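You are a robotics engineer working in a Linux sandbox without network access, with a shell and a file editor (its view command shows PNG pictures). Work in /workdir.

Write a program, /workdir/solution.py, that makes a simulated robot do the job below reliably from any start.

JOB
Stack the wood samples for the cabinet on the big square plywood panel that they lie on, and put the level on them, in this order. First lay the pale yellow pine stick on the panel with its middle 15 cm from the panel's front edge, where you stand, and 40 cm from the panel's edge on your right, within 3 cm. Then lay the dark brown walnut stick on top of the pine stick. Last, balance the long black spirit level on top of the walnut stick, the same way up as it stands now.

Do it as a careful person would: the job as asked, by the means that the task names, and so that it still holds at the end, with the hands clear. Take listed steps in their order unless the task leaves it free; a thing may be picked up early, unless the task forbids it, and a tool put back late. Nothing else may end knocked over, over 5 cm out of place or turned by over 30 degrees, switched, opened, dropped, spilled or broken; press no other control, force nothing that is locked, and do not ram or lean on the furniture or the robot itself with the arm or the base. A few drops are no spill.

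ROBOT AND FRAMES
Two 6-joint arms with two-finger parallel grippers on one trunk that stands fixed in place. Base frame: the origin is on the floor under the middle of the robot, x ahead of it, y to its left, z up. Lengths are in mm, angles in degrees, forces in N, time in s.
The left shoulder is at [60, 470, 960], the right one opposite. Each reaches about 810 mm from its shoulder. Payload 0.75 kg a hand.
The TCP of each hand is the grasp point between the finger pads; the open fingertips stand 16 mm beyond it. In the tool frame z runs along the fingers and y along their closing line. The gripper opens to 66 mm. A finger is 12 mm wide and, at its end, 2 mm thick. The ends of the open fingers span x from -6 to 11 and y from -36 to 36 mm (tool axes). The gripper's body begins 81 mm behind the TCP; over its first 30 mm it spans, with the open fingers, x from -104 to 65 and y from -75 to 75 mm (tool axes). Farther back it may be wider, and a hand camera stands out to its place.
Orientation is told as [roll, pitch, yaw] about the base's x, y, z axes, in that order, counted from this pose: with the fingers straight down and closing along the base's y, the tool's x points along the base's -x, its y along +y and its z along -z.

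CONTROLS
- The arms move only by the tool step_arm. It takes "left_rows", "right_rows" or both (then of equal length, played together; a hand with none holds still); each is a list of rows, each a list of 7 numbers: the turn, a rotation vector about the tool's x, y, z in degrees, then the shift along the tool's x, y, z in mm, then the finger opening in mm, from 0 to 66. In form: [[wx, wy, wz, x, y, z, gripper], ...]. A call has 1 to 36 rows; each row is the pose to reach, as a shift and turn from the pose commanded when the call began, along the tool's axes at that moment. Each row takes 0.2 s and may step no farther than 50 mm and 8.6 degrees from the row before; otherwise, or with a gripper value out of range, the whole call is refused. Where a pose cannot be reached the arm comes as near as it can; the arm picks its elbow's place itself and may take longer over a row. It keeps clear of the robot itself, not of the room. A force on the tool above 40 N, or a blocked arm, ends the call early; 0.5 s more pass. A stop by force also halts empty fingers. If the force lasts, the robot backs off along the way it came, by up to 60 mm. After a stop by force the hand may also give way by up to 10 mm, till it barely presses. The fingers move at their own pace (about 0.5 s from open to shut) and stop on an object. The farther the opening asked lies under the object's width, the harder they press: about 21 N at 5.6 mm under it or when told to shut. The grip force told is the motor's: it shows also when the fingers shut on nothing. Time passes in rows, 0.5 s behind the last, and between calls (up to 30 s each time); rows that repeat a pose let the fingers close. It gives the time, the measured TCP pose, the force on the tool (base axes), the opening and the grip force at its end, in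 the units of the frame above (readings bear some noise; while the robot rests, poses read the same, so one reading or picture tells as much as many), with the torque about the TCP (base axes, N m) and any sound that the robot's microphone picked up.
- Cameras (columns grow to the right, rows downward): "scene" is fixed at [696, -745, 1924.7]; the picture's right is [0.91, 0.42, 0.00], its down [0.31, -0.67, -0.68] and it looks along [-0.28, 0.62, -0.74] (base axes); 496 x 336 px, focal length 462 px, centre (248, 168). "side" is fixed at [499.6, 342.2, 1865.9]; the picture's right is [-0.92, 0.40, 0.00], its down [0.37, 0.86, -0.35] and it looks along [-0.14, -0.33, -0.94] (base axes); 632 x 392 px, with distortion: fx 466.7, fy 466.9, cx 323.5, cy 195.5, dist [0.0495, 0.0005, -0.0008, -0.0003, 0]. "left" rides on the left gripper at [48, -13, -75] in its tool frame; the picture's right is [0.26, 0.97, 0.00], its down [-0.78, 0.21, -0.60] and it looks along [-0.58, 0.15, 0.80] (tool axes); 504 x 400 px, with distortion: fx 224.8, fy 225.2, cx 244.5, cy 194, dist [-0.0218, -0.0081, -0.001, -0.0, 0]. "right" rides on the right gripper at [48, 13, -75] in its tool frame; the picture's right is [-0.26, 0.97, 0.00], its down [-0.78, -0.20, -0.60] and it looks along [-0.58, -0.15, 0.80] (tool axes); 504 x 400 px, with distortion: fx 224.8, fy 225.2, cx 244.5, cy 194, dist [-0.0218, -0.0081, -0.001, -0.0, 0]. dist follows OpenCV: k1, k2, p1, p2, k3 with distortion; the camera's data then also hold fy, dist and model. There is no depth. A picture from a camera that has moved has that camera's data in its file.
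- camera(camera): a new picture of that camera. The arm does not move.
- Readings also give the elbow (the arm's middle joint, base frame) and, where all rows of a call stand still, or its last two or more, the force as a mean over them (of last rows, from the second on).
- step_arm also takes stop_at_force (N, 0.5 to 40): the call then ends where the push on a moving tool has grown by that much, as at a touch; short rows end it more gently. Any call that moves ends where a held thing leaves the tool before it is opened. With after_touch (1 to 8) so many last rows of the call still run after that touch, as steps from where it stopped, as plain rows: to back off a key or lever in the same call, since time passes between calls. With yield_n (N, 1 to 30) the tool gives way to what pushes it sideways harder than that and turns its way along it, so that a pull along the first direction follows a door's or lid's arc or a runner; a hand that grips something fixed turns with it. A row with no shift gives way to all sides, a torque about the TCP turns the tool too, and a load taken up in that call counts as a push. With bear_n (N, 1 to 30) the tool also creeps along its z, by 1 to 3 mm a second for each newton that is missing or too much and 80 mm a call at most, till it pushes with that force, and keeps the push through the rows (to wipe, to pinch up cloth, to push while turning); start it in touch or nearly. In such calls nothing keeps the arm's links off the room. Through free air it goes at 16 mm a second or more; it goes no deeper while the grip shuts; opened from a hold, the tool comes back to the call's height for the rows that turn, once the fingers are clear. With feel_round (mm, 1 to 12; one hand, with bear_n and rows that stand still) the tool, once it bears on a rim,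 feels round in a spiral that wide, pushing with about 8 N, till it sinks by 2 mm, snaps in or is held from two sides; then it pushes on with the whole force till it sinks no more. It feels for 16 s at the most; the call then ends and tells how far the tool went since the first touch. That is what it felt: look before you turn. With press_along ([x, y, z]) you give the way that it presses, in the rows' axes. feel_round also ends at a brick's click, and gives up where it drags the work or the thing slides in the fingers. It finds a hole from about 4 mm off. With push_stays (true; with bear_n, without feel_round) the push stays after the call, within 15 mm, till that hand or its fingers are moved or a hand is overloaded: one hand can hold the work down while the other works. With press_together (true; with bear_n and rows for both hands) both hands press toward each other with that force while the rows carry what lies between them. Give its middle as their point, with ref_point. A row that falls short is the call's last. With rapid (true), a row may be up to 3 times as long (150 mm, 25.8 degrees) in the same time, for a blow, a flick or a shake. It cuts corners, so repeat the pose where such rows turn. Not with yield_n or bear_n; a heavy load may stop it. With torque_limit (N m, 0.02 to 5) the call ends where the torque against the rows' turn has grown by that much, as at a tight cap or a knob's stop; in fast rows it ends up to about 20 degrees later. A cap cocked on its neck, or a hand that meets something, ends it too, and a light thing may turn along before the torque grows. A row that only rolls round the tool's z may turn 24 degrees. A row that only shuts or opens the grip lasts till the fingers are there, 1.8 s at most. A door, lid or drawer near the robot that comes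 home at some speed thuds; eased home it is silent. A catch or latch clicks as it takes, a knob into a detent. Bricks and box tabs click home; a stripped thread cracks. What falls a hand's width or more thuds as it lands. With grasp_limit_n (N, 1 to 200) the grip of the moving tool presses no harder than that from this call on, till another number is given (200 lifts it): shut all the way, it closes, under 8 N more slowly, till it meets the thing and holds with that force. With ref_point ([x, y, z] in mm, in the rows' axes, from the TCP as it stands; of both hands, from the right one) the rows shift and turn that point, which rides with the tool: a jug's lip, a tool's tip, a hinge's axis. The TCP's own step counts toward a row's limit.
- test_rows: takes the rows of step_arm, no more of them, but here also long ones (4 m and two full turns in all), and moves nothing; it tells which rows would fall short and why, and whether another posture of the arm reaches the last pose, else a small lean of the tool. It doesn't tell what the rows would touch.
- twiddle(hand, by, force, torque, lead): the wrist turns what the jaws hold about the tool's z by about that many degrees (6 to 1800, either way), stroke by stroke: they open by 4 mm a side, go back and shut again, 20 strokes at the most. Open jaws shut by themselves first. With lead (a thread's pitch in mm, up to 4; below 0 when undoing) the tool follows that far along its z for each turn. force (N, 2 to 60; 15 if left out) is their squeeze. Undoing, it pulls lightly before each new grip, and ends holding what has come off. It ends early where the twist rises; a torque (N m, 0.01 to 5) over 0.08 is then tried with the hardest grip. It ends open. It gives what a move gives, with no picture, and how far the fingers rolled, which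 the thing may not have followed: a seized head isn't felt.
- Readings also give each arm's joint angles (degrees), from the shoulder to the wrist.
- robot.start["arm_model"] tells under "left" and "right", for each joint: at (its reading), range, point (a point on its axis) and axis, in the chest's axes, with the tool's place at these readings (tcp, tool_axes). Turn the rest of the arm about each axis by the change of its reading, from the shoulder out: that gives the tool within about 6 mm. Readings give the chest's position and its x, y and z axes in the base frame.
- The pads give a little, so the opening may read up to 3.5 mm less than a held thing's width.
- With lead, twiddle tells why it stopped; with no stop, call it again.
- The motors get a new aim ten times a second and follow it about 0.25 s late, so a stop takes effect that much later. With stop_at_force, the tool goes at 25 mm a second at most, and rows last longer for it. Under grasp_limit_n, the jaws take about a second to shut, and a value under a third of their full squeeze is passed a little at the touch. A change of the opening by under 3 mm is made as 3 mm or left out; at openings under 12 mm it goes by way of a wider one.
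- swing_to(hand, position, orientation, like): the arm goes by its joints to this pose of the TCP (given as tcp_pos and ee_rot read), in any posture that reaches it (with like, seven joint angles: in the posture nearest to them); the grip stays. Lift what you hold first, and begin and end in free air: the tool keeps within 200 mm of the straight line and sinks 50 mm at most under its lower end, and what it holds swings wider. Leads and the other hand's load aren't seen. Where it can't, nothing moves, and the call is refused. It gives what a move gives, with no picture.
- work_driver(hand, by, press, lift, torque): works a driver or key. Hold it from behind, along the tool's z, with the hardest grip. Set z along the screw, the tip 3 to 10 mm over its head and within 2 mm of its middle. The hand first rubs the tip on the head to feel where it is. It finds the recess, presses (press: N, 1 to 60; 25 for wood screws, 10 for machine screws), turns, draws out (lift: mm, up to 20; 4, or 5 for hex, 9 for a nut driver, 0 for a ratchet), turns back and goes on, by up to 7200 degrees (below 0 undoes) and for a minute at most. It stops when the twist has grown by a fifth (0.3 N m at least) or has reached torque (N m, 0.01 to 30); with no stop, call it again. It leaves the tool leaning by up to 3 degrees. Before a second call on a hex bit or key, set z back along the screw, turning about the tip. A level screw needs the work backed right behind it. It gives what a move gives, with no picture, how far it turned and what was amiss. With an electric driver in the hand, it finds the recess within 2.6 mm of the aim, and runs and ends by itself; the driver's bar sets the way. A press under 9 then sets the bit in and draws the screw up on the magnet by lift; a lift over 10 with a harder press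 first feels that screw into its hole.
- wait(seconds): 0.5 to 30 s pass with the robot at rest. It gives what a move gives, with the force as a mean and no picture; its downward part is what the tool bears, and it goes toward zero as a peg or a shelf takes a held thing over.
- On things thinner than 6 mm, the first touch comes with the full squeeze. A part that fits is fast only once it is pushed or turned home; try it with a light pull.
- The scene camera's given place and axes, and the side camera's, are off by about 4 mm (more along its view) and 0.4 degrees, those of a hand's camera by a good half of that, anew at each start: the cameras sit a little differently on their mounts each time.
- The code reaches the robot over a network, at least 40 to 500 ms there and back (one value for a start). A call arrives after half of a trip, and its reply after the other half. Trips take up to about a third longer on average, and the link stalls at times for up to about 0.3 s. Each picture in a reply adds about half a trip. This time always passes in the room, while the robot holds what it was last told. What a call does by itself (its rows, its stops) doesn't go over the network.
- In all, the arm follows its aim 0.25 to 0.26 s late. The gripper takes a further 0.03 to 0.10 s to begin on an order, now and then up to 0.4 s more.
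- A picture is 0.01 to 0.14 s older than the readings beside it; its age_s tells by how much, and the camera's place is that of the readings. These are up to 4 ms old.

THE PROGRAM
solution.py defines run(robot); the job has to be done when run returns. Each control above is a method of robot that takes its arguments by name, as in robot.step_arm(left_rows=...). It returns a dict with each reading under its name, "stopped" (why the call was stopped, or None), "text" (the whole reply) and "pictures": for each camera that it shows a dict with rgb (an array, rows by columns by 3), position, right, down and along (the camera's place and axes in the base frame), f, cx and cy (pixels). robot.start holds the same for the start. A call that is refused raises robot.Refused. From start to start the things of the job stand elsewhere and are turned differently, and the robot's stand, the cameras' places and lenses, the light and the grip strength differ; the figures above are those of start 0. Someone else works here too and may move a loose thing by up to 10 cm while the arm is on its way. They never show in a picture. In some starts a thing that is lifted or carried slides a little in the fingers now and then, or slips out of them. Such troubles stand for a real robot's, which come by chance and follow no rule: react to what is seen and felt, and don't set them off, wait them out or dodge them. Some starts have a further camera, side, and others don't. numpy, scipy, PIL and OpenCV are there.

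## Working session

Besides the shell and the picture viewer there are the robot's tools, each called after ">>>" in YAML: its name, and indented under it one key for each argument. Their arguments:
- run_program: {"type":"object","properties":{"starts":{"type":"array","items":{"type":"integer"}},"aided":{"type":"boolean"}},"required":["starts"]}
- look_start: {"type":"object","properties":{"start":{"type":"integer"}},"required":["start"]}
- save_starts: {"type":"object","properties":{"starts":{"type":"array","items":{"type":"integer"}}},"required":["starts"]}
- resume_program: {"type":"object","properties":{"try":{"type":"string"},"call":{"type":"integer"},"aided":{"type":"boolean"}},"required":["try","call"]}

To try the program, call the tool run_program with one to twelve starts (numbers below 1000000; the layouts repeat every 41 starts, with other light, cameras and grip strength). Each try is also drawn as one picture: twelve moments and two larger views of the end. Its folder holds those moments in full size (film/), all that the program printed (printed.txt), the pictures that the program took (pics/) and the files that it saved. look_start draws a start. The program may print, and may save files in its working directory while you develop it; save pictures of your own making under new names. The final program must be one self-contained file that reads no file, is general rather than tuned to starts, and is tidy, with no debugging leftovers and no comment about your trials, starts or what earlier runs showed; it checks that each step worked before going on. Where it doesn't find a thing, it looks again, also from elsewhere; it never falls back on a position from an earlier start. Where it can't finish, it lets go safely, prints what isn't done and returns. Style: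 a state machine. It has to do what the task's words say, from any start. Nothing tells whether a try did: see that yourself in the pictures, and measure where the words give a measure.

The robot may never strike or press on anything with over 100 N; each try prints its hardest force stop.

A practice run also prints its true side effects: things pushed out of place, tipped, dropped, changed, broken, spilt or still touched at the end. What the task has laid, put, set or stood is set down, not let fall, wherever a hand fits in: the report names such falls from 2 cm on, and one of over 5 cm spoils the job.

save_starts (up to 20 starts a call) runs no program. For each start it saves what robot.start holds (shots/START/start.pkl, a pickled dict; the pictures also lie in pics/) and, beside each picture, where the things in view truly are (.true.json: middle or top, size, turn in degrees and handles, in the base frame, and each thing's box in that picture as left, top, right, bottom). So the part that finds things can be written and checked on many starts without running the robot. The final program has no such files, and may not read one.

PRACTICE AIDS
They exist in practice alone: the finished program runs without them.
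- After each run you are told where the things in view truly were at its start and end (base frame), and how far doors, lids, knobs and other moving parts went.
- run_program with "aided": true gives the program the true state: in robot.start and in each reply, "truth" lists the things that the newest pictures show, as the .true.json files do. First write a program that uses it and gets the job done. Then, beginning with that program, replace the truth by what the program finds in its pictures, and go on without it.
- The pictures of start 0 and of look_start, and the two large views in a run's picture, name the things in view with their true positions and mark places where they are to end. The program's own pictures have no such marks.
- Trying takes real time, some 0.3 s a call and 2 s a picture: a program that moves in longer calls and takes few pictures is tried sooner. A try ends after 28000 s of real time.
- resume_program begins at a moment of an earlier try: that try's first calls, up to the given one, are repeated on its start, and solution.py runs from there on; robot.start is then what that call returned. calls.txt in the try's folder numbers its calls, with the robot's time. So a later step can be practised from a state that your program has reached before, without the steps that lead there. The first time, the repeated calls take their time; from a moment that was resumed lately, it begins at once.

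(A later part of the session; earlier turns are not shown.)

```bash
cd /workdir && ls && wc -l src/* && cat build.sh && cat ed.py
```

```text
_mod.py
bench.py
build.sh
colstat.py
data.py
dev.py
devrun.py
dump.py
dump2.py
e1.py
e2.py
e3.py
e4.py
e5.py
e6.py
ed.py
exp1.py
exp2.py
exp3.py
final_029.py
gaps.py
lib0.py
loop.py
mont.py
pics
plot.py
reach.py
rec.py
replay.py
res.py
runs
seg.py
shots
solution.py
src
src_bak017
src_bak018
src_bak024
src_bak027
start0
summ.py
t1.py
t10.py
t11.py
t12.py
t13.py
t14.py
t15.py
t16.py
t17.py
t18.py
t19.py
t2.py
t20.py
t21.py
t22.py
t23.py
t24.py
t25.py
t26.py
t27.py
t28.py
t29.py
t3.py
t30.py
t31.py
t32.py
t33.py
t34.py
t35.py
t36.py
t4.py
t5.py
t6.py
t7.py
t8.py
t9.py
tr.sh
v
  150 src/a_base.py
  461 src/b_vision.py
  224 src/c_arm.py
  268 src/d_world.py
  434 src/e_plan.py
  333 src/f_job.py
 1870 total
#!/bin/bash
# usage: build.sh dev|noside|final [tests] [resume tuple]
cd /workdir
case $1 in
 final) cat src/[a-y]_*.py > solution.py;;
 *) (cat src/[a-y]_*.py rec.py; echo "NO_SIDE=$([ $1 = noside ] && echo True || echo False)"; echo "TESTS='$2'"; echo "RESUME=${3:-None}"; cat devrun.py) > solution.py;;
esac
python -c "import solution"
def sub(path, old, new):
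    s=open(path).read(); assert s.count(old)==1,(path,old,s.count(old))
    open(path,'w').write(s.replace(old,new))
A='src/c_arm.py'; J='src/f_job.py'; P='src/e_plan.py'; W='src/d_world.py'; V='src/b_vision.py'; B='src/a_base.py'
```

```bash
cd /workdir && cat src/a_base.py src/e_plan.py
```

```text
"""Stack the pine stick, the walnut stick and the spirit level on the plywood panel.

Lengths are in mm and angles in degrees.  Poses are 4x4 matrices in the base frame.  A thing's
own x runs along its length and its z points up.
"""
import contextlib
import functools
import heapq
import itertools
from dataclasses import dataclass
from enum import Enum, auto

import cv2
import numpy as np
from scipy.spatial.transform import Rotation

ORDER = ("pine", "walnut", "level")
SIZES = {"pine": (170.0, 39.0, 46.0), "walnut": (204.0, 32.0, 30.5), "level": (472.0, 24.0, 46.0)}
PANEL_SIDE = 1525.0
PANEL_TOP = 932.0
GOAL_ON_PANEL = (150.0, 400.0)  # from the front edge, from the right edge
HANDS = ("left", "right")
FULL_OPENING = 66.0

UP = np.array([0.0, 0.0, 1.0])
FINGERS_DOWN = np.diag([-1.0, 1.0, -1.0])
END_FOR_END = np.diag([-1.0, -1.0, 1.0, 1.0])


# ---------------------------------------------------------------- geometry

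def turn(vector):
    return Rotation.from_rotvec(vector, degrees=True).as_matrix()


def turn_of(matrix):
    return Rotation.from_matrix(matrix).as_rotvec(degrees=True)


def make_pose(position, axes=None):
    pose = np.eye(4)
    pose[:3, 3] = position
    if axes is not None:
        pose[:3, :3] = axes
    return pose


def flat_pose(x, y, z, yaw):
    """An upright pose, or many if arrays are given."""
    x, y, z, yaw = np.broadcast_arrays(x, y, z, np.radians(yaw))
    poses = np.zeros(x.shape + (4, 4))
    poses[..., 0, 0] = poses[..., 1, 1] = np.cos(yaw)
    poses[..., 1, 0], poses[..., 0, 1] = np.sin(yaw), -np.sin(yaw)
    poses[..., 2, 2] = poses[..., 3, 3] = 1.0
    poses[..., :3, 3] = np.stack([x, y, z], -1)
    return poses


def inverse(pose):
    return make_pose(-pose[:3, :3].T @ pose[:3, 3], pose[:3, :3].T)


def carry(pose, points):
    """Points given in the axes of a pose, or of each of many poses, in the base frame."""
    if pose.ndim == 2:
        return points @ pose[:3, :3].T + pose[:3, 3]
    return points @ pose[..., :3, :3].swapaxes(-1, -2) + pose[..., None, :3, 3]


def nudged(pose, change):
    """The pose shifted by change[:3] and turned about its own origin by change[3:]."""
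    return make_pose(pose[:3, 3] + change[:3], turn(change[3:]) @ pose[:3, :3])


def raised(pose, height):
    return make_pose(pose[:3, 3] + height * UP, pose[:3, :3])


def at_height(pose, z):
    return raised(pose, z - pose[2, 3])


def change_between(start, end):
    return np.r_[end[:3, 3] - start[:3, 3], turn_of(end[:3, :3] @ start[:3, :3].T)]


def yaw_of(pose):
    return np.degrees(np.arctan2(pose[..., 1, 0], pose[..., 0, 0]))


def wrap(angle, period=360.0):
    return (angle + period / 2) % period - period / 2


def ramp(value, zero, one):
    return np.clip((value - zero) / (one - zero), 0.0, 1.0)


def split(path, most):
    """A path in stretches of about equal length, each of so many poses at the most."""
    return np.array_split(path, -(-len(path) // most))


def box_corners(low, high):
    return np.array(list(itertools.product(*zip(low, high))), float)


@dataclass(eq=False)
class Thing:
    name: str
    size: np.ndarray
    pose: np.ndarray

    @property
    def middle(self):
        return self.pose[:3, 3]

    @property
    def top(self):
        return self.corners()[:, 2].max()

    @property
    def bottom(self):
        return self.corners()[:, 2].min()

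    @property
    def toppled(self):
        """Whether this is the level, lying on its side.  Its vial then looks along its y."""
        return self.name == "level" and self.size[1] > self.size[2]

    def corners(self):
        return carry(self.pose, box_corners(-self.size / 2, self.size / 2))

    def at(self, pose):
        return Thing(self.name, self.size, pose)

    def underside(self, margin=0.0):
        """Points all over the underside, widened by a margin, in the thing's own axes."""
        length, width = self.size[:2] / 2 + margin
        along = np.linspace(-length, length, int(length / 12) + 1)
        across = (-width, 0.0, width) if margin else (-width, width)
        return np.array(list(itertools.product(along, across, (-self.size[2] / 2,))))

    def offset_on(self, other):
        """The middle's place in the other thing's axes, counted from the middle of its top."""
        return carry(inverse(other.pose), self.middle) - UP * (other.size[2] + self.size[2]) / 2

    def lies_on(self, other):
        along, across, height = self.offset_on(other)
        return abs(along) < other.size[0] / 2 and abs(across) < other.size[1] / 2 + 3 and abs(height) < 8


# ---------------------------------------------------------------- planning

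FINGERTIP_DROP = 19.0  # of the fingertips' lowest corner, under the grasp point
TIP_GAP = 6.0  # between the fingertips and the foot of what they hold
ROLLS = np.array([0, -14, 14, -28, 28, -41, 41])  # a rolled grasp reaches farther; only for dragging
CORNER_ROLL = 18.0  # of a grasp across the corners of the toppled level
TURN_UP = 80.0  # the toppled level falls onto its foot from 63 degrees on, but may lag in the fingers
BACK_OFF = make_pose((0, 0, -45))  # of the tool, from the level that it has stood up
LIFT_COST, DRAG_COST = 1.0, 0.9
HEADROOM = 40.0  # under a carried thing
GOAL_TOLERANCE = 15.0
SPOTS = flat_pose(*np.meshgrid(np.arange(32, 440, 35), np.arange(50, 1400, 50), 0.0, np.arange(0, 360, 15),
                               indexing="ij")).reshape(-1, 2, 12, 4, 4)  # on the panel, to put things aside


def hover_height(thing):
    """How far over its grasp the tool has to be for the fingertips to clear the thing."""
    return thing.size[2] - TIP_GAP + 8


def grasp_height(thing, pitch):
    """Of the grasp point over the thing's middle: low, but the camera of a pitched hand has to clear the thing."""
    half = thing.size[2] / 2
    return max(FINGERTIP_DROP + TIP_GAP - half, half - (21 if pitch < 30 else 17))


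def leaning(thing, roll):
    """Rolls a grasp so that the lower fingertip is at the thing's foot and both fingers have equal room."""
    _, width, height = thing.size
    cos, sin, side = np.cos(np.radians(roll)), np.sin(np.radians(abs(roll))), -np.sign(roll)
    room = (FULL_OPENING - width * cos - height * sin) / (1 + cos)
    tip = make_pose((0, side * FULL_OPENING / 2, TIP_GAP - height / 2))
    foot = make_pose((0, side * (width / 2 + room), -height / 2), turn([roll, 0, 0]))
    return foot @ inverse(tip) if roll else np.eye(4)


def rolling_up(thing, side, count):
    """Poses of the toppled level, from where it lies, as it rolls up about one edge; side is that of the vial."""
    edge = make_pose(thing.size * (0, -side, -1) / 2)
    return np.array([edge @ make_pose(np.zeros(3), turn([side * angle, 0, 0])) @ inverse(edge)
                     for angle in np.linspace(0, TURN_UP, count)])


class Holds:
    """The ways to hold a thing: with which arm, how far from its middle, and how pitched."""

    def __init__(self, thing, arms, panel):
        end = thing.size[0] / 2 - 30
        ways = [(shift, pitch, True) for shift in (0, -18, 18, -36) for pitch in (0, 12, 24, 34)]
        ways += [(shift, pitch, False) for shift in (-end, -0.5 * end - 15) for pitch in (0, 18, 34)]
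        table = list(itertools.product(arms.values(), ways))
        self.hover = make_pose(UP * hover_height(thing))
        self.arms = [arm for arm, _ in table]
        self.tools = np.array([make_pose((shift, 0, grasp_height(thing, pitch)), tool_axes(0, pitch))
                               for _, (shift, pitch, _) in table])
        slender = thing.size[2] / thing.size[1]  # the fingers can only square up what is slender enough
        self.rolls = ROLLS[np.abs(ROLLS) <= (45 if slender > 1.5 else 15 if slender > 0.9 else 0)]
        self.leans = np.array([leaning(thing, roll) for roll in self.rolls])
        self.for_righting = [index for index, (_, (_, pitch, lifts)) in enumerate(table) if pitch < 20 and lifts]
        self.lift_costs = np.array([LIFT_COST + abs(shift) / 200 + (pitch / 60) ** 2 if lifts else np.inf
                                    for _, (shift, pitch, lifts) in table])
        self.drag_costs = np.array([DRAG_COST + (pitch / 70) ** 2 for _, (_, pitch, _) in table])
        self.spots = raised(panel.pose, thing.size[2] / 2) @ SPOTS
        self.spot_costs = self.reach_costs(self.spots, 12.0)

    def reach_costs(self, poses, margin=0.0):
        """What reaching each hold costs with the thing at each pose; holds come last."""
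        slack = np.stack([arm.slack(poses @ (self.hover @ tool)) for arm, tool in zip(self.arms, self.tools)], -1)
        return np.where(slack > margin, 0.3 * ramp(slack, 50, 0) ** 2, np.inf)


@dataclass(eq=False)
class Move:
    """Take a thing from where it is to a target pose."""
    thing: Thing
    arm: Arm
    hold: np.ndarray  # the tool's pose in the thing's axes
    lean: np.ndarray  # rolls the hold while the thing is grasped
    target: np.ndarray
    dragged: bool
    cost: float
    support: str = None  # the name of the thing that it is to lie on
    opening: float = FULL_OPENING
    release_opening: float = FULL_OPENING
    travel_z: float = 0.0  # of the thing's middle, while it is carried
    vial_side: int = 0  # along the thing's y, if this move stands the toppled level up

    def grasp(self, pose, above=0.0):
        return pose @ self.lean @ raised(self.hold, above)


class Surroundings:
    """What a thing and the hand that moves it must keep clear of."""

    def __init__(self, fixed, others, leeway=0.0):
        self.tight, self.roomy = (np.maximum(heights, footprints(others, max(margin, 3 + leeway)))
                                  for margin, heights in fixed)

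    def clear(self, points, roomy=False, headroom=0.0):
        """Whether each set of points passes over everything that stands on the panel."""
        heights = look_up(self.roomy if roomy else self.tight, points)
        return np.all((heights == 0) | (points[..., 2] > PANEL_TOP + heights + headroom), -1)

    def opening_for(self, thing, tool):
        """How wide the fingers may open round the thing here, and what a tight place costs."""
        rolled = abs(tool[2, 1]) > 0.1
        for room, roomy, cost in ((30, True, 0.0), (30, False, 0.4), (18, False, 1.0)):
            opening = FULL_OPENING if rolled else min(FULL_OPENING, thing.size[1] + room)
            if self.clear(carry(tool, gripper_points(opening)), roomy):
                return opening, cost
        return FULL_OPENING, np.inf


def layers_done(things, goal):
    """How many things, from the pine up, are known to lie as they should."""
    below = None
    for done, thing in enumerate(map(things.get, ORDER)):
        if not thing or thing.toppled:
            return done
        if below:
            along, across, _ = thing.offset_on(below)
            in_place = thing.lies_on(below) and abs(along) < 30 and abs(across) < 0.33 * below.size[1]
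        else:
            in_place = np.linalg.norm(thing.middle[:2] - goal[:2]) < GOAL_TOLERANCE and thing.top < PANEL_TOP + 55
        if not in_place:
            return done
        below = thing
    return len(ORDER)


class Planner:
    """Searches for the cheapest sequence of moves that builds the stack.

    The stack may have any heading.  Things that are in the way, or that no hand can take straight to
    the stack, are first lifted or dragged to another spot.
    """

    def __init__(self, world):
        self.world = world
        self.arms = world.body.arms
        self.holds = {}
        self.fixed = self.values = None
        self.leeway = 0.0  # extra room for the move in question
        self.moves_left = 0  # of the last plan

    def prepare(self):
        heights = self.world.obstacles.copy()
        for arm in self.arms.values():
            heights[np.linalg.norm(GRID - arm.shoulder[:2], axis=-1) < 120] = 500
        self.fixed = [(margin, cv2.dilate(heights, disc(cells))) for margin, cells in ((3.0, 3), (12.0, 7))]
        self.values = {}

    def holds_of(self, thing):
        key = (thing.name, *thing.size)
        if key not in self.holds:
            self.holds[key] = Holds(thing, self.arms, self.world.panel)
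        return self.holds[key]

    def shun(self, move):
        """Make the hold of a move that went wrong dearer, so that another is soon tried."""
        holds = self.holds_of(move.thing)
        same = np.isclose(holds.tools, move.hold).all((1, 2)) & [arm is move.arm for arm in holds.arms]
        holds.lift_costs += 0.15 * same
        holds.drag_costs += 0.15 * same

    def surroundings(self, things, *left_out):
        others = [thing for name, thing in things.items() if name not in left_out]
        return Surroundings(self.fixed, others, self.leeway)

    def stack(self, things, done, yaw):
        """All things as they are to lie in the end."""
        stack = {name: things[name] for name in ORDER[:done]}
        below = things[ORDER[done - 1]] if done else None
        for name in ORDER[done:]:
            place = (*below.middle[:2], below.top) if below else self.world.goal
            below = stack[name] = things[name].at(raised(flat_pose(*place, yaw), things[name].size[2] / 2))
        return stack

    def on_panel(self, thing, poses):
        ends = carry(inverse(self.world.panel.pose) @ poses, np.array([[-0.3], [0.3]]) * thing.size * (1, 0, 0))
        return np.all((ends[..., :2] > 25) & (ends[..., :2] < PANEL_SIDE - 25), (-1, -2))

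    def relayed_costs(self, thing, from_hold=np.inf, from_spot=np.inf):
        """What finishing with a thing costs at least if it may go by other spots: from each hold and each spot."""
        holds = self.holds_of(thing)
        reach = holds.spot_costs + np.where(self.on_panel(thing, holds.spots), 0, np.inf)[..., None]
        via = np.inf
        for _ in range(3):
            spot = np.minimum((reach + np.minimum(from_hold, via)).min((1, 3)), from_spot)
            via = (reach + spot[:, None, :, None]).min((0, 1, 2)) + holds.drag_costs
        return via, spot

    def onward_costs(self, thing, target):
        """What it costs at least to bring a thing to a target: straight from each hold, or relayed."""
        key = (thing.name, *np.round(target[:3, 3]), round(yaw_of(target)))
        if key not in self.values:
            holds = self.holds_of(thing)
            direct = holds.lift_costs + holds.reach_costs(np.array([target, target @ END_FOR_END])).min(0)
            self.values[key] = direct, *self.relayed_costs(thing, from_hold=direct)
        return self.values[key]

    def source_costs(self, thing):
        """What each hold costs where the thing lies: by end, roll and hold."""
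        holds, key = self.holds_of(thing), (thing.name, thing.pose.tobytes())
        if key not in self.values:
            poses = np.array([thing.pose @ holds.leans, thing.pose @ END_FOR_END @ holds.leans])
            self.values[key] = holds.reach_costs(poses) + (holds.rolls[:, None] / 32) ** 2
        return self.values[key].copy()

    def estimates(self, things, done, yaw):
        """For each thing still to be stacked, a guess at its cost as it lies, and if it is moved first."""
        stack = self.stack(things, done, yaw)
        guesses = {}
        for index, name in list(enumerate(ORDER))[done:]:
            direct, via, _ = self.onward_costs(things[name], stack[name].pose)
            source = self.source_costs(things[name])
            site = footprints([stack[other] for other in ORDER[done:index]], 10)
            in_way = look_up(site, carry(things[name].pose, things[name].underside())).any()
            moved = (source + via).min()
            guesses[name] = (moved if in_way else min(moved, (source[:, 0] + direct).min()), moved)
        return guesses

    def complete(self, move, around, at_target):
        """Check a move against what is in the way, and fill in its openings, height and cost."""
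        thing, arm = move.thing, move.arm
        start, end = move.grasp(thing.pose), move.target @ move.hold
        move.opening, tight_start = around.opening_for(thing, start)
        move.release_opening, tight_end = at_target.opening_for(thing, end)
        move.cost += tight_start + tight_end
        if not np.isfinite(move.cost):
            return False
        if move.dragged:
            tools = arm.between(start, end, 10, 2)
            return (arm.slack(tools).min() > 0 and around.clear(carry(tools, gripper_points(thing.size[1]))).all()
                    and around.clear(carry(tools @ inverse(move.hold), thing.underside())).all())
        body = np.vstack([carry(inverse(move.hold), thing.underside()), gripper_points(thing.size[1])])
        for rise in np.arange(0, 90, 15):
            move.travel_z = max(thing.middle[2], move.target[2, 3]) + HEADROOM + 2 + rise
            up, over = (at_height(pose, move.travel_z) @ move.hold for pose in (thing.pose, move.target))
            across = arm.pulled_in(arm.between(up, over, 20, 3))
            ends = arm.pulled_in(np.vstack([arm.between(start, up, 10, 3), arm.between(end, over, 10, 3)]))
            if (arm.slack(across).min() > -1 and around.clear(carry(across, body), True, HEADROOM).all()
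                    and around.clear(carry(ends, body)).all()):
                move.cost += rise / 300
                return True
        return False

    def travel_cost(self, start, ends):
        turned = np.abs(wrap(yaw_of(ends) - yaw_of(start)))
        return np.linalg.norm(ends[..., :2, 3] - start[..., :2, 3], axis=-1) / 2500 + turned / 500

    def stacking(self, things, done, yaw):
        """The best move that lays the next thing on the stack, as a list of one or none."""
        name = ORDER[done]
        thing, target = things[name], self.stack(things, done, yaw)[name].pose
        around, at_target = self.surroundings(things, name), self.surroundings(things, name, *ORDER[:done])
        if not at_target.clear(carry(target, thing.underside()), True, 12):
            return []
        holds = self.holds_of(thing)
        starts, ends = (np.array([pose, pose @ END_FOR_END]) for pose in (thing.pose, target))
        costs = (holds.reach_costs(starts)[:, None] + holds.reach_costs(ends, self.leeway) + holds.lift_costs
                 + self.travel_cost(starts[:, None], ends)[..., None])
        found = []
        for first, last, hold in zip(*np.unravel_index(np.argsort(costs, None), costs.shape)):
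            if costs[first, last, hold] >= min([move.cost for move in found] + [np.inf]):
                break
            move = Move(thing.at(starts[first]), holds.arms[hold], holds.tools[hold], np.eye(4), ends[last], False,
                        costs[first, last, hold], ORDER[done - 1] if done else None)
            if self.complete(move, around, at_target):
                found.append(move)
        return sorted(found, key=lambda move: move.cost)[:1]

    def clearing(self, things, done, yaw, name):
        """A few good moves that take a thing to a better spot for building the stack."""
        stack = self.stack(things, done, yaw)
        site = [stack[other] for other in ORDER[done:ORDER.index(name)]]
        return self.shifting(things, name, self.onward_costs(things[name], stack[name].pose)[2], site)

    def shifting(self, things, name, onward, site):
        """A few good moves that take a thing to a spot off the site, given what it costs to go on from each."""
        thing, holds = things[name], self.holds_of(things[name])
        around = self.surroundings(things, name)
        kept_free = Surroundings(self.fixed, [other for other in things.values() if other is not thing] + site)
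        spots, onward = holds.spots[:, 0], onward.copy()
        near = np.isfinite(onward)
        onward[near] += (np.where(kept_free.clear(carry(spots[near], thing.underside(10)), True), 0, np.inf)
                         + 0.3 * ~kept_free.clear(carry(spots[near], thing.underside(32)), True)
                         + 0.8 * ~look_up(self.world.in_sight, carry(spots[near], thing.underside())).all(-1))
        usable = np.broadcast_to(np.isfinite(onward)[:, None], holds.spots.shape[:3])
        spots, reach = holds.spots[usable], holds.spot_costs[usable]
        onward = np.broadcast_to(onward[:, None], usable.shape)[usable]
        starts = np.array([thing.pose, thing.pose @ END_FOR_END])
        travel = self.travel_cost(starts[:, None], spots)
        travel[travel < 0.012] = np.inf  # it lies there already
        source = self.source_costs(thing)
        for index in zip(*np.nonzero(np.isfinite(source))):
            tool = starts[index[0]] @ holds.leans[index[1]] @ holds.tools[index[2]]
            source[index] += np.where(np.isfinite(around.opening_for(thing, tool)[1]), 0, np.inf)
        moves = []
        for dragged in (True, False) if thing.bottom < PANEL_TOP + 5 else (False,):
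            first = source.min(1) + holds.drag_costs if dragged else source[:, 0] + holds.lift_costs
            costs = first[:, None] + reach + travel[..., None]
            best = costs.argmin(2)
            totals = costs.min(2) + onward
            ends, places = np.unravel_index(np.argsort(totals, None)[:np.isfinite(totals).sum()], totals.shape)
            if dragged:
                smooth = self.slides(thing, starts[ends], spots[places], holds.tools[best[ends, places], 0, 3], around)
                ends, places = ends[smooth], places[smooth]
            found = []
            for end, place in list(zip(ends, places))[:150]:
                if len(found) < 2 and all(self.travel_cost(move.target, spots[place]) > 0.08 for move in found):
                    hold = best[end, place]
                    lean = holds.leans[source[end, :, hold].argmin() if dragged else 0]
                    move = Move(thing.at(starts[end]), holds.arms[hold], holds.tools[hold], lean, spots[place],
                                dragged, costs[end, place, hold])
                    if self.complete(move, around, around):
                        found.append(move)
            moves += found
        return moves

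    def slides(self, thing, starts, ends, shifts, around):
        """Which drags, each gripped at its shift from the middle, keep well clear and on the panel."""
        swing = wrap(yaw_of(ends) - yaw_of(starts))
        grips = [poses[:, :3, 3] + shifts[:, None] * poses[:, :3, 0] for poses in (starts, ends)]
        good = np.abs(swing) < 95
        for share in np.linspace(0.08, 0.92, 11):
            poses = flat_pose(*(grips[0] + share * (grips[1] - grips[0]))[good].T,
                              yaw_of(starts[good]) + share * swing[good])
            poses[:, :3, 3] -= shifts[good, None] * poses[:, :3, 0]
            swept = carry(poses, thing.underside(6 * min(1.0, 3 * share)))
            good[good] = around.clear(swept, True) & self.on_panel(thing, poses)
        return good

    def rightings(self, level, poses, side, margin):
        """For each hold that can stand the toppled level up, the move and its cost at each of the poses."""
        holds, around = self.holds_of(level), self.surroundings(self.world.things, level.name)
        lean = raised(leaning(level, -side * CORNER_ROLL), -3)
        turns = rolling_up(level, side, 5)
        for hold in holds.for_righting:
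            move = Move(level, holds.arms[hold], holds.tools[hold], lean, level.pose @ turns[-1], True, 0.0,
                        vial_side=side)
            path = [move.grasp(np.eye(4), hover_height(level)), *move.grasp(turns), move.grasp(turns[-1]) @ BACK_OFF]
            tools = poses[..., None, :, :] @ np.array(path)
            slack = move.arm.slack(tools).min(-1)
            good = (slack > margin) & self.on_panel(level, poses)
            good[good] = (around.clear(carry(tools[good], gripper_points(FULL_OPENING)), margin > 0).all(-1)
                          & around.clear(carry(poses[good] @ turns[-1], level.underside(12)), margin > 0))
            yield move, np.where(good, holds.lift_costs[hold] + ramp(slack, 50, 0) / 2, np.inf)

    def standing_up(self, level, margin):
        """The best move that stands the toppled level up where it lies, as a list of one or none."""
        moves = []
        for end, side in ((level, 1), (level.at(level.pose @ END_FOR_END), -1)):
            for move, costs in self.rightings(end, end.pose[None], side, margin):
                move.cost = costs[0]
                moves += [move] * bool(np.isfinite(move.cost) and level.bottom < PANEL_TOP + 5)
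        return sorted(moves, key=lambda move: move.cost)[:1]

    def righting(self):
        """The fewest moves that stand the toppled level up, or None."""
        things, self.leeway = self.world.things, 0.0
        level = things["level"]
        left, right = (np.min([costs for _, costs in self.rightings(level, self.holds_of(level).spots, side, 15.0)], 0)
                       for side in (1, -1))
        onward = self.relayed_costs(level, from_spot=np.minimum(left, right[:, ::-1]).max(1))[1]
        ways = [([], level)]
        for _ in range(4):
            plans = [moves + [last] for moves, end in ways for last in self.standing_up(end, 10.0 if moves else 0.0)]
            if plans:
                return min(plans, key=lambda moves: sum(move.cost for move in moves))
            ways = [(moves + [move], end.at(move.target @ inverse(move.thing.pose) @ end.pose))
                    for moves, end in ways[:16] for move in self.shifting(things | {"level": end}, "level", onward, [])]
        return None

    def search(self, leeway, patience):
        """The moves that finish the job, or None.  All but the first have this much room to spare."""
        things = dict(self.world.things)
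        done = layers_done(things, self.world.goal)
        queue, serial, reached = [], itertools.count(), {}

        def offer(things, done, yaw, moves):
            spent = sum(move.cost for move in moves)
            loose = [(*things[name].middle, yaw_of(things[name].pose) % 180) for name in ORDER[done:]]
            state = (yaw, *np.round(loose).ravel())
            if spent > reached.get(state, np.inf) - 0.3:
                return
            reached[state] = spent
            guesses = self.estimates(things, done, yaw)
            ahead = sum(as_it_lies for as_it_lies, _ in guesses.values())
            if np.isfinite(ahead):
                extras = {name: moved - as_it_lies + 0.01 for name, (as_it_lies, moved) in guesses.items()}
                for name, extra in ({None: 0.0} | extras).items():
                    if np.isfinite(extra):
                        rank = spent + 1.3 * (ahead + extra)
                        heapq.heappush(queue, (rank, next(serial), things, done, yaw, moves, name))

        if done:
            offer(things, done, yaw_of(things[ORDER[done - 1]].pose), [])
        for yaw in range(0, 180, 10):
            if not done or abs(wrap(yaw - yaw_of(things["pine"].pose), 180)) > 7:
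                offer(things, 0, yaw, [])
        for _ in range(patience):
            if not queue:
                break
            *_, things, done, yaw, moves, name = heapq.heappop(queue)
            if done == len(ORDER):
                return moves
            thing = things[name or ORDER[done]]
            if any(other.lies_on(thing) for other in things.values()):
                continue
            self.leeway = leeway if moves else 0.0
            for move in self.clearing(things, done, yaw, name) if name else self.stacking(things, done, yaw):
                offer(things | {thing.name: thing.at(move.target)}, done + (name is None), yaw, moves + [move])
        return None

    def plan(self):
        """The moves that finish the job, or None.

        Things never land quite as planned, so a plan should leave room; it may use that room up
        where it would otherwise grow longer than the last plan.
        """
        self.prepare()
        if self.world.things["level"].toppled:
            return self.righting()
        plans = []
        for leeway, patience in ((7.0, 1500), (3.0, 800), (0.0, 3000)):
            plans += filter(None, [self.search(leeway, patience)])
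            if plans and (len(plans[-1]) <= self.moves_left or not self.moves_left):
                break
        best = min(plans, key=len, default=None)
        self.moves_left = len(best) - 1 if best else 0
        return best
```

```bash
cd /workdir && cat src/c_arm.py src/d_world.py
```

```text
# ---------------------------------------------------------------- arms

SAFE_SPAN = 585.0  # from the shoulder to the wrist; the arm is straight at about 605
STRETCHED = 550.0  # span from which the joints' friction can read as a force that stops the arm
PRESSING, FIRM = 8.5, 15.0  # upward forces on the tool that this friction seldom, and never, accounts for


def tool_axes(heading, pitch=0.0):
    """Fingers down, leaning by pitch toward the heading."""
    return Rotation.from_euler("ZY", [heading, -pitch], degrees=True).as_matrix() @ FINGERS_DOWN


def heading_of(tool):
    return np.degrees(np.arctan2(-tool[..., 0, 1], tool[..., 1, 1]))


@functools.lru_cache(maxsize=None)
def gripper_points(opening):
    """Points all over the fingers and just under the gripper's body, in tool axes."""
    points = []
    for side in (-1, 1):
        tip, root, top = finger_corners(side, opening).reshape(3, 8, 3)[:, ::2]
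        points += [tip + share * (root - tip) for share in (0, 0.15, 0.3, 0.5, 0.75, 1)] + [top]
    for xs, ys, zs in (((-50, -20, 10, 40), np.linspace(-75, 75, 7), (-73,)),
                       ((-104, -77, 65), (-40, -13, 13, 40), (-73,)), ((-50, -5, 40), (-75, 75), (-100, -130))):
        points.append(list(itertools.product(xs, ys, zs)))
    return np.vstack(points)


class Arm:
    """One arm: its readings, how far the tool truly lies from them, and what it holds."""

    def __init__(self, hand, start):
        self.hand = hand
        model = start["arm_model"][hand]
        joints = np.array(model["point"])
        self.shoulder = joints[1] + start["chest position"]
        self.upper = np.linalg.norm(joints[3] - joints[1])
        self.fore = np.linalg.norm(joints[5] - joints[3])
        self.tool_length = np.linalg.norm(model["tcp"] - joints[5])
        self.outward = np.sign(self.shoulder[1])
        self.parked = make_pose((*self.shoulder[:2] + (160, 130 * self.outward), PANEL_TOP + 220), tool_axes(0))
        self.error = np.zeros(6)
        self.doubt = np.linalg.inv(spread(9.0, 2.5))
        self.opening = FULL_OPENING
        self.held = None
        self.in_tool = None
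        self.read(start)
        self.checked_at = self.reading
        self.camera_in_tool = inverse(self.reading) @ camera_pose(start["pictures"][hand])

    def read(self, reply):
        angles = Rotation.from_euler("xyz", reply[self.hand + "_ee_rot"], degrees=True)
        self.reading = make_pose(reply[self.hand + "_tcp_pos"], angles.as_matrix() @ FINGERS_DOWN)
        self.width = reply[self.hand + "_width"]
        self.lift_force = reply[self.hand + "_ft_force"][2]
        self.elbow = np.array(reply[self.hand + "_elbow"])
        if self.held:
            self.held.pose = self.tool @ self.in_tool

    @property
    def tool(self):
        return nudged(self.reading, self.error)

    def reading_for(self, tool):
        """The reading at which the tool truly has this pose, as far as the arm reaches.

        High over the things the exact place does not matter, so the arm stays more bent there.
        """
        reading = make_pose(tool[:3, 3] - self.error[:3], turn(-self.error[3:]) @ tool[:3, :3])
        return self.pulled_in(reading, SAFE_SPAN + 7 - 12 * ramp(tool[2, 3] - PANEL_TOP, 135, 155))

    def span(self, tool):
        return np.linalg.norm(self.wrist(tool) - self.shoulder)

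    def grips(self, thing):
        return -5 < self.width - thing.size[1] < 7

    def take_up(self, thing):
        """The fingers have shut on a thing, which has squared it up between their pads."""
        in_tool = inverse(self.tool) @ thing.pose
        across = in_tool[:3, 1]
        square = Rotation.align_vectors([(0, np.sign(across[1]), 0)], [across])[0].as_matrix()
        grasp_point = carry(inverse(in_tool), np.zeros(3)) * (1, 0, 1)
        self.in_tool = make_pose(np.zeros(3), square @ in_tool[:3, :3]) @ make_pose(-grasp_point)
        self.held = thing
        thing.pose = self.tool @ self.in_tool

    def prior(self):
        """What is known of the tool's true pose; the error drifts as the posture changes."""
        moved = change_between(self.checked_at, self.reading)
        change = min(1.0, np.linalg.norm(moved[:3]) / 250 + np.linalg.norm(moved[3:]) / 120)
        return self.tool, np.linalg.inv(self.doubt + np.linalg.inv(spread(1 + 4 * change, 0.2 + 0.9 * change)))

    def wrist(self, tools):
        return tools[..., :3, 3] - self.tool_length * tools[..., :3, 2]

    def twist(self, tools):
        """Heading of the tool, counted from the direction in which the arm points."""
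        out = self.wrist(tools) - self.shoulder
        return wrap(heading_of(tools) - np.degrees(np.arctan2(out[..., 1], out[..., 0])))

    def slack(self, tools):
        """By how much poses lie within reach and within the joints' ranges (mm; below 0: beyond)."""
        out = self.wrist(tools) - self.shoulder
        span, flat = np.linalg.norm(out, axis=-1), np.linalg.norm(out[..., :2], axis=-1)
        cosine = (span ** 2 + self.fore ** 2 - self.upper ** 2) / (2 * span * self.fore)
        slope = np.arctan2(out[..., 2], flat) - np.arccos(np.clip(cosine, -1, 1))
        fingers = tools[..., :3, 2]
        level = (out[..., :2] * fingers[..., :2]).sum(-1) / flat
        bend = np.degrees(np.arccos(np.clip(np.cos(slope) * level + np.sin(slope) * fingers[..., 2], -1, 1)))
        return np.min([SAFE_SPAN - span, flat - 130, 3 * (124 - bend), 3 * (bend - 20),
                       3 * (140 - np.abs(self.twist(tools)))], 0)

    def pulled_in(self, tools, span=SAFE_SPAN):
        """The poses, drawn level toward the shoulder where the wrist would lie beyond this span."""
        out = self.wrist(tools) - self.shoulder
        flat = np.linalg.norm(out[..., :2], axis=-1, keepdims=True)
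        allowed = np.sqrt(np.maximum(span ** 2 - out[..., 2:] ** 2, 0))
        tools = tools.copy()
        tools[..., :2, 3] -= out[..., :2] * np.maximum(1 - allowed / flat, 0)
        return tools

    def between(self, start, end, step, angle):
        """Poses from start (left out) to end, turning the way round that the wrist allows."""
        swing = wrap(heading_of(end) - heading_of(start))
        swing += 360 * np.round((self.twist(end) - self.twist(start) - swing) / 360)
        rest = turn_of((turn(swing * UP) @ start[:3, :3]).T @ end[:3, :3])
        shift = end[:3, 3] - start[:3, 3]
        count = int(np.ceil(max(np.linalg.norm(shift) / step, (abs(swing) + np.linalg.norm(rest)) / angle, 1)))
        shares = np.arange(1, count + 1)[:, None] / count
        poses = np.tile(np.eye(4), (count, 1, 1))
        poses[:, :3, 3] = start[:3, 3] + shares * shift
        poses[:, :3, :3] = turn(shares * swing * UP) @ start[:3, :3] @ turn(shares * rest)
        return poses

    def hulls(self, with_links):
        """Convex pieces that together enclose the arm."""
        pieces = [carry(self.tool, finger_corners(side, self.width)) for side in (-1, 1)]
        if with_links:
            pieces += [carry(self.tool, box_corners(low, high)) for low, high in (
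                ((-50, -78, -130), (35, 78, -75)), ((-108, -35, -145), (65, 35, -70)),
                ((-35, -35, -230), (35, 35, -110)))]
            for a, b in ((self.shoulder, self.elbow), (self.elbow, self.wrist(self.tool))):
                pieces.append(np.vstack([box_corners(end - 38, end + 38) for end in (a, b)]))
        return pieces


class Upset(Exception):
    """A step did not go as planned; the robot has to make itself safe and look again."""


class Body:
    """The robot: moves the arms to true poses and takes pictures."""

    def __init__(self, robot):
        self.robot = robot
        self.arms = {hand: Arm(hand, robot.start) for hand in HANDS}
        self.fixed_cameras = [name for name in robot.start["pictures"] if name not in HANDS]
        self.first_views = [View(name, robot.start["pictures"][name], np.eye(4)) for name in self.fixed_cameras]

    def play(self, arm, poses, rests=1):
        """Play true poses in one call; False if a stretched arm has stopped on force.

        The rows count from where the tool is, which makes up for what the soft joints left of the last call.
        """
        readings = [arm.reading] + [arm.reading_for(pose) for pose in [*poses] + [poses[-1]] * rests]
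        steps = inverse(arm.reading) @ np.vstack([arm.between(a, b, 48, 8.4) for a, b in zip(readings, readings[1:])])
        rows = [[float(value) for value in (*turn_of(step[:3, :3]), *step[:3, 3], arm.opening)] for step in steps]
        try:
            reply = self.robot.step_arm(**{arm.hand + "_rows": rows})
        except self.robot.Refused as refusal:
            raise Upset(f"a move of the {arm.hand} arm was refused: {refusal}") from None
        for each in self.arms.values():
            each.read(reply)
        if reply["stopped"] and not ("force" in reply["stopped"] and arm.span(arm.reading) > STRETCHED):
            raise Upset(f"the {arm.hand} arm stopped: {reply['stopped']}")
        if any("out of reach" in key for key in reply) and self.miss(arm, poses[-1]) > 25:
            raise Upset(f"the {arm.hand} arm could not reach where it was sent")
        return not reply["stopped"]

    def move(self, arm, target, step=25.0, angle=5.0, rests=1, give=0.0):
        """Go straight to a pose, and return it.

        If friction stops the arm on the way it goes on, a few times; with give, it is drawn in by so much each time.
        """
        for _ in range(4):
            if all(self.play(arm, part, rests) for part in split(arm.between(arm.tool, target, step, angle), 12)):
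                return target
            if give:
                target = arm.pulled_in(target, arm.span(arm.tool) - give)
        raise Upset(f"the {arm.hand} arm kept stopping on force")

    def miss(self, arm, target):
        """How far the tool is from a pose; a degree counts as 2.5 mm."""
        left = change_between(arm.reading, arm.reading_for(target))
        return max(np.linalg.norm(left[:3]), 2.5 * np.linalg.norm(left[3:]))

    def settle(self, arm, target, tolerance=2.5, tries=3):
        for _ in range(tries):
            if self.miss(arm, target) > tolerance and arm.lift_force < FIRM:
                self.move(arm, target, 10.0, 3.0)

    def rise(self, arm, z, step=15.0, give=0.0):
        """Go straight up till the tool really is at this height."""
        target = at_height(arm.tool, z + 3)
        for _ in range(4):
            if arm.tool[2, 3] < z - 3:
                target = self.move(arm, target, step, give=give)

    def grip(self, arm, opening):
        arm.opening = opening
        self.move(arm, arm.tool, rests=3)

    def view(self, name):
        picture = self.robot.camera(camera=name)["pictures"][name]
        if name not in HANDS:
            return View(name, picture, np.eye(4))
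        arm = self.arms[name]
        view = View(name, picture, arm.camera_in_tool)
        arm.reading = view.told
        return view


# ---------------------------------------------------------------- what is where

LOW_OBSTACLE, TALL_OBSTACLE = 45.0, 72.0
MAP_HEIGHTS = (2, 15, 45)
WELL_SEEN = 0.65  # share of an outline that a picture shows if the thing is there
VIAL_WORTH = 0.2  # what a vial in its place adds to that


def resting(pose, shift, angle):
    """Prior for a thing that lies flat at a known height."""
    return pose, spread((shift, shift, 0.1), (0.05, 0.05, angle))


class World:
    """Keeps track of the things, the panel, and the errors of the cameras and arms."""

    def __init__(self, body):
        self.body = body
        self.things = {}
        self.panel = None
        self.corner_seen = False
        self.vial_hidden = False  # the level lies on its side, and no view tells which way
        self.mounts = {}
        self.whites = {}
        self.obstacles = np.zeros(GRID.shape[:2], np.float32)
        self.in_sight, self.ever_seen, self.ever_free = np.zeros((3, *GRID.shape[:2]), bool)
        self.taken = np.zeros((len(MAP_HEIGHTS), *GRID.shape[:2]), bool)
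        self.first_views = [self.prepare(view) for view in body.first_views]

    @property
    def goal(self):
        return carry(self.panel.pose, np.array([*GOAL_ON_PANEL, 0.0]))

    @property
    def complete(self):
        return len(self.things) == len(ORDER) and bool(self.mounts) and not self.vial_hidden

    def everything(self):
        return [*self.things.values(), self.panel]

    def prepare(self, view):
        own = self.body.arms.get(view.name)
        view.mount = own.tool if own else self.mounts.get(view.name, view.told)
        for arm in self.body.arms.values():
            for hull in arm.hulls(with_links=arm is not own):
                view.hide(hull, 3)
        view.classify(self.things.values(), self.whites.get(view.name, (150, 140, 130)))
        self.whites[view.name] = view.white
        return view

    def take(self, names):
        return [self.prepare(view) for view in [self.body.view(name) for name in names]]

    def camera_prior(self, view):
        if view.name in HANDS:
            return self.body.arms[view.name].prior()
        if view.name in self.mounts:
            return self.mounts[view.name], spread(0.05, 0.005)
        return view.told, spread((2, 2, 3), 0.35, view.told[:3, :3])

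    def aim(self, view):
        arm = self.body.arms[view.name]
        aim_camera(view, [thing for thing in self.everything() if thing is not arm.held], arm.prior()[1])

    def adopt(self, view, covariances):
        arm = self.body.arms[view.name]
        arm.error = change_between(arm.reading, view.mount)
        arm.doubt, arm.checked_at = covariances[view.name], arm.reading

    def match(self, views, thing):
        """How many outline points of a thing the views should show, and the share that they do."""
        due, found = sum((agreement(view, thing, self.everything()) for view in views), np.zeros(2))
        return due, found / max(due, 1.0)

    def covered(self, thing):
        return any(other.lies_on(thing) for other in self.things.values())

    def floats(self, thing):
        """Whether nothing bears the thing, though all that could is known."""
        lower = footprints([other for other in self.things.values() if other.top < thing.bottom + 5], 4)
        ground = PANEL_TOP + look_up(lower, carry(thing.pose, thing.underside())).max()
        return thing.bottom > ground + 5 and len(self.things) == len(ORDER)

    def vial_verdict(self, views, level):
        """-1 if a view misses the vial at its place, else 1 if one shows it there, else 0."""
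        return min(filter(None, (vial_vote(view, level, self.everything()) for view in views)), default=0)

    def vial_side(self, views, level):
        """On which side of the toppled level its vial is, along its y; 0 if the views cannot tell."""
        return np.sign(self.vial_verdict(views, level) - self.vial_verdict(views, level.at(level.pose @ END_FOR_END)))

    def credit(self, views, thing):
        """How well the views bear a thing out (0 to 1).  What lies under another shows little."""
        if self.floats(thing) or any(vacated(view, thing, self.everything()) > 10 for view in views):
            return 0.0
        due, share = self.match(views, thing)
        if thing.name == "level":
            share += VIAL_WORTH * self.vial_verdict(views, thing)
        return max(share, WELL_SEEN) if self.covered(thing) or due < 12 else share

    def refine(self, views):
        priors = {view.name: self.camera_prior(view) for view in views}
        priors |= {name: resting(thing.pose, *((2, 1) if self.covered(thing) else (10, 4)))
                   for name, thing in self.things.items()}
        priors["panel"] = resting(self.panel.pose, *((0.3, 0.05) if self.mounts else (20, 3)))
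        covariances = fit(views, self.everything(), priors, (6, 6, 3, 3, 2.5))
        for thing in self.things.values():
            if thing.toppled and self.vial_side(views, thing) < 0:
                thing.pose = thing.pose @ END_FOR_END
        return covariances

    def places_for(self, views, name):
        """Where a thing may be: on the panel, on others or under one; upright or on its side."""
        close = any(view.name in HANDS for view in views)
        length, width, height = SIZES[name]
        sizes, feet = [SIZES[name]], {PANEL_TOP}
        others = [thing for thing in self.things.values() if thing.name != name]
        stacked = PANEL_TOP + sum(SIZES[lower][2] for lower in ORDER[:ORDER.index(name)])
        if self.mounts:
            sizes += [(length, height, width)] * (name == "pine" or name == "level" and close)
            feet |= {round(foot) for foot in [stacked] + [other.top for other in others]}
        for size in sizes:
            for foot in feet:
                score, thing = search_thing(views, name, size, foot)
                if score > 0.4 and self.match(views, thing)[0] > 12:
                    yield thing
            for other, foot in itertools.product(others, {PANEL_TOP, stacked}):
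                if abs(other.bottom - foot - size[2]) < 3:
                    yield Thing(name, np.array(size), at_height(other.pose, foot + size[2] / 2))

    def find(self, views, name):
        """Put the thing at the place that the views bear out best; forget it if they bear out none."""
        known = self.things
        found = [(self.credit(views, known[name]) + 0.1, known[name])] if name in known else []
        for thing in list(self.places_for(views, name)):
            self.things = {key: other.at(other.pose) for key, other in known.items()} | {name: thing}
            self.refine(views)
            if name != "level" or not self.mounts or self.vial_verdict(views, thing) >= 0:
                found.append((self.credit(views, thing), thing))
        credit, thing = max(found, key=lambda entry: entry[0], default=(0.0, None))
        self.things = {key: other for key, other in (known | {name: thing}).items() if key != name or credit > 0.6}

    def survey(self, arm=None):
        """Find the panel and the things with the fixed cameras, and with this arm's camera."""
        views = self.take(self.body.fixed_cameras + ([arm.hand] if arm else []))
        if arm and self.panel:
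            self.aim(views[-1])
        if not self.corner_seen:
            self.panel = search_panel(views)
        self.refine(views)
        for name in 2 * ORDER[::-1]:
            enough = WELL_SEEN + VIAL_WORTH * (name == "level")
            if name not in self.things or self.credit(views, self.things[name]) < enough:
                self.find(views, name)
        covariances = self.refine(views)
        self.corner_seen = self.corner_seen or self.shows_corner(views)
        self.vial_hidden = any(thing.toppled and not self.vial_side(views, thing) for thing in self.things.values())
        overlooking = all(view.camera[2, 3] > PANEL_TOP + 320 for view in views)
        if len(self.things) == len(ORDER) and overlooking:
            if self.first_views:  # before the arms were parked, they hid other parts of the panel
                for first, view in zip(self.first_views, views):
                    first.mount = view.mount
                self.note_ground(self.first_views)
                self.first_views = []
            self.note_ground(views)
            self.map_obstacles()
            if self.corner_seen and len(views) > 1:
                self.mounts |= {view.name: view.mount for view in views if view.name not in HANDS}
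        if arm:
            self.adopt(views[-1], covariances)

    def shows_corner(self, views):
        """Whether the views show enough of both the panel's front edge and its right edge."""
        counts = np.zeros(2)
        for view in views:
            points, pixels, normals, _ = outline(view, self.panel, self.everything())
            on_panel = carry(inverse(self.panel.pose), points[on_edge(view, "panel", pixels, normals)])
            counts += np.sum(on_panel[:, :2] > 1, 0)
        return counts[0] >= 4 and counts[1] >= 12

    def note_ground(self, views):
        """Note the places that no view shows bare, at several heights.  What is hidden stays as last seen."""
        for view in views:
            for thing in self.things.values():
                view.hide(thing.corners(), 2)
            view.fill_patches()
        bare = np.array([plan_view(views, "panel", (PANEL_TOP + height,), np.max) for height in MAP_HEIGHTS])
        free = np.logical_or.accumulate(bare > 0.4)
        self.taken = np.where(np.logical_or.accumulate(bare >= 0), ~free, self.taken)
        self.in_sight = (bare[0] >= 0) | (footprints(self.things.values(), 60) > 0)
        self.ever_seen |= self.in_sight
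        self.ever_free |= free[1]

    def map_obstacles(self):
        """Map how high whatever else stands on the panel.  Anything may stand where no camera has looked."""
        on_panel = carry(inverse(self.panel.pose), np.dstack([GRID, np.zeros(GRID.shape[:2])]))[..., :2]
        within = np.all((on_panel > 20) & (on_panel < PANEL_SIDE - 20), -1)
        shadows = self.ever_free & (footprints(self.things.values(), 65) > 0)
        taken = self.taken & within & ~shadows & (footprints(self.things.values(), 12) == 0)
        low, tall = np.zeros((2, *GRID.shape[:2]), bool)
        for patch in patches(taken[1]):
            low |= patch
            if np.ptp(GRID[patch][:, 1]) > 250:  # boards lie across the panel, and may go on out of sight
                low |= on_panel[..., 0] > np.percentile(on_panel[patch, 0], 1)
        for patch in patches(within & ~self.ever_seen):
            tall |= patch
        tall |= low & taken[2]
        self.obstacles = np.maximum(LOW_OBSTACLE * low, TALL_OBSTACLE * tall).astype(np.float32)

    def follow_slide(self, view):
        """If the hand's camera shows the held thing lower in the fingers than it was, take that over."""
        arm = self.body.arms[view.name]
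        expected = view.mount @ arm.in_tool
        found = []
        for guess in (0, 11, 22, 33):
            thing = arm.held.at(raised(expected, -guess))
            priors = {view.name: (view.mount, spread(0.01, 0.001)),
                      thing.name: (thing.pose, spread((3, 2, 7), (0.7, 3, 1), expected[:3, :3]))}
            fit([view], [thing], priors, (12, 6, 3, 2.5))
            due, shown = agreement(view, thing, [])
            drop = expected[2, 3] - thing.middle[2]
            found.append((shown / max(due, 20) - abs(drop) / 200, drop, thing.pose))
        score, drop, pose = max(found, key=lambda entry: entry[0])
        arm.held.pose = pose if drop > 4 and score > 0.45 else expected
        arm.in_tool = inverse(view.mount) @ arm.held.pose

    def watch(self, arm):
        self.follow_slide(*self.take([arm.hand]))

    def look(self, arm, sought, fixed=True):
        """Find the arm's true pose among the things, and the pose of the thing that it seeks or holds.

        Returns the names of the things that are not where they were.
        """
        views = self.take([arm.hand] + (self.body.fixed_cameras if fixed else []))
        priors = {view.name: self.camera_prior(view) for view in views}
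        priors |= {name: resting(thing.pose, 2, 0.7) for name, thing in self.things.items()}
        priors["panel"] = resting(self.panel.pose, 0.3, 0.05)
        self.aim(views[0])
        grips = []
        if arm.held:
            self.follow_slide(views[0])
            priors[sought.name] = (sought.pose, spread(100, 50))
            grips = [(arm.hand, sought.name, arm.in_tool, spread((3, 2, 3), (0.7, 1.5, 1), sought.pose[:3, :3]))]
        covariances = fit(views, self.everything(), priors, grips=grips)
        moved = [name for name, thing in self.things.items()
                 if self.is_gone(views if thing is sought else views[1:], thing)]
        if fixed and not arm.held and self.shifted_lengthwise(views, sought):
            moved.append(sought.name)
        if not moved:
            self.adopt(views[0], covariances)
            if arm.held:
                arm.in_tool = inverse(arm.tool) @ sought.pose
        return moved

    def is_gone(self, views, thing):
        fixed = [view for view in views if view.name not in HANDS]
        due, share = self.match(views, thing)
        return ((due > 25 and share < 0.35 and not self.covered(thing))
                or any(vacated(view, thing, self.everything()) > 14 for view in fixed))

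    def shifted_lengthwise(self, views, thing):
        """Whether the outline fits clearly better some way along the thing, which its long edges do not betray."""
        places = [thing.at(thing.pose @ make_pose((shift, 0, 0))) for shift in (0, -100, -70, -40, 40, 70, 100)]
        scores = [due * (2 * share - 1) for due, share in (self.match(views, place) for place in places)]
        return max(scores) > scores[0] + 10
```

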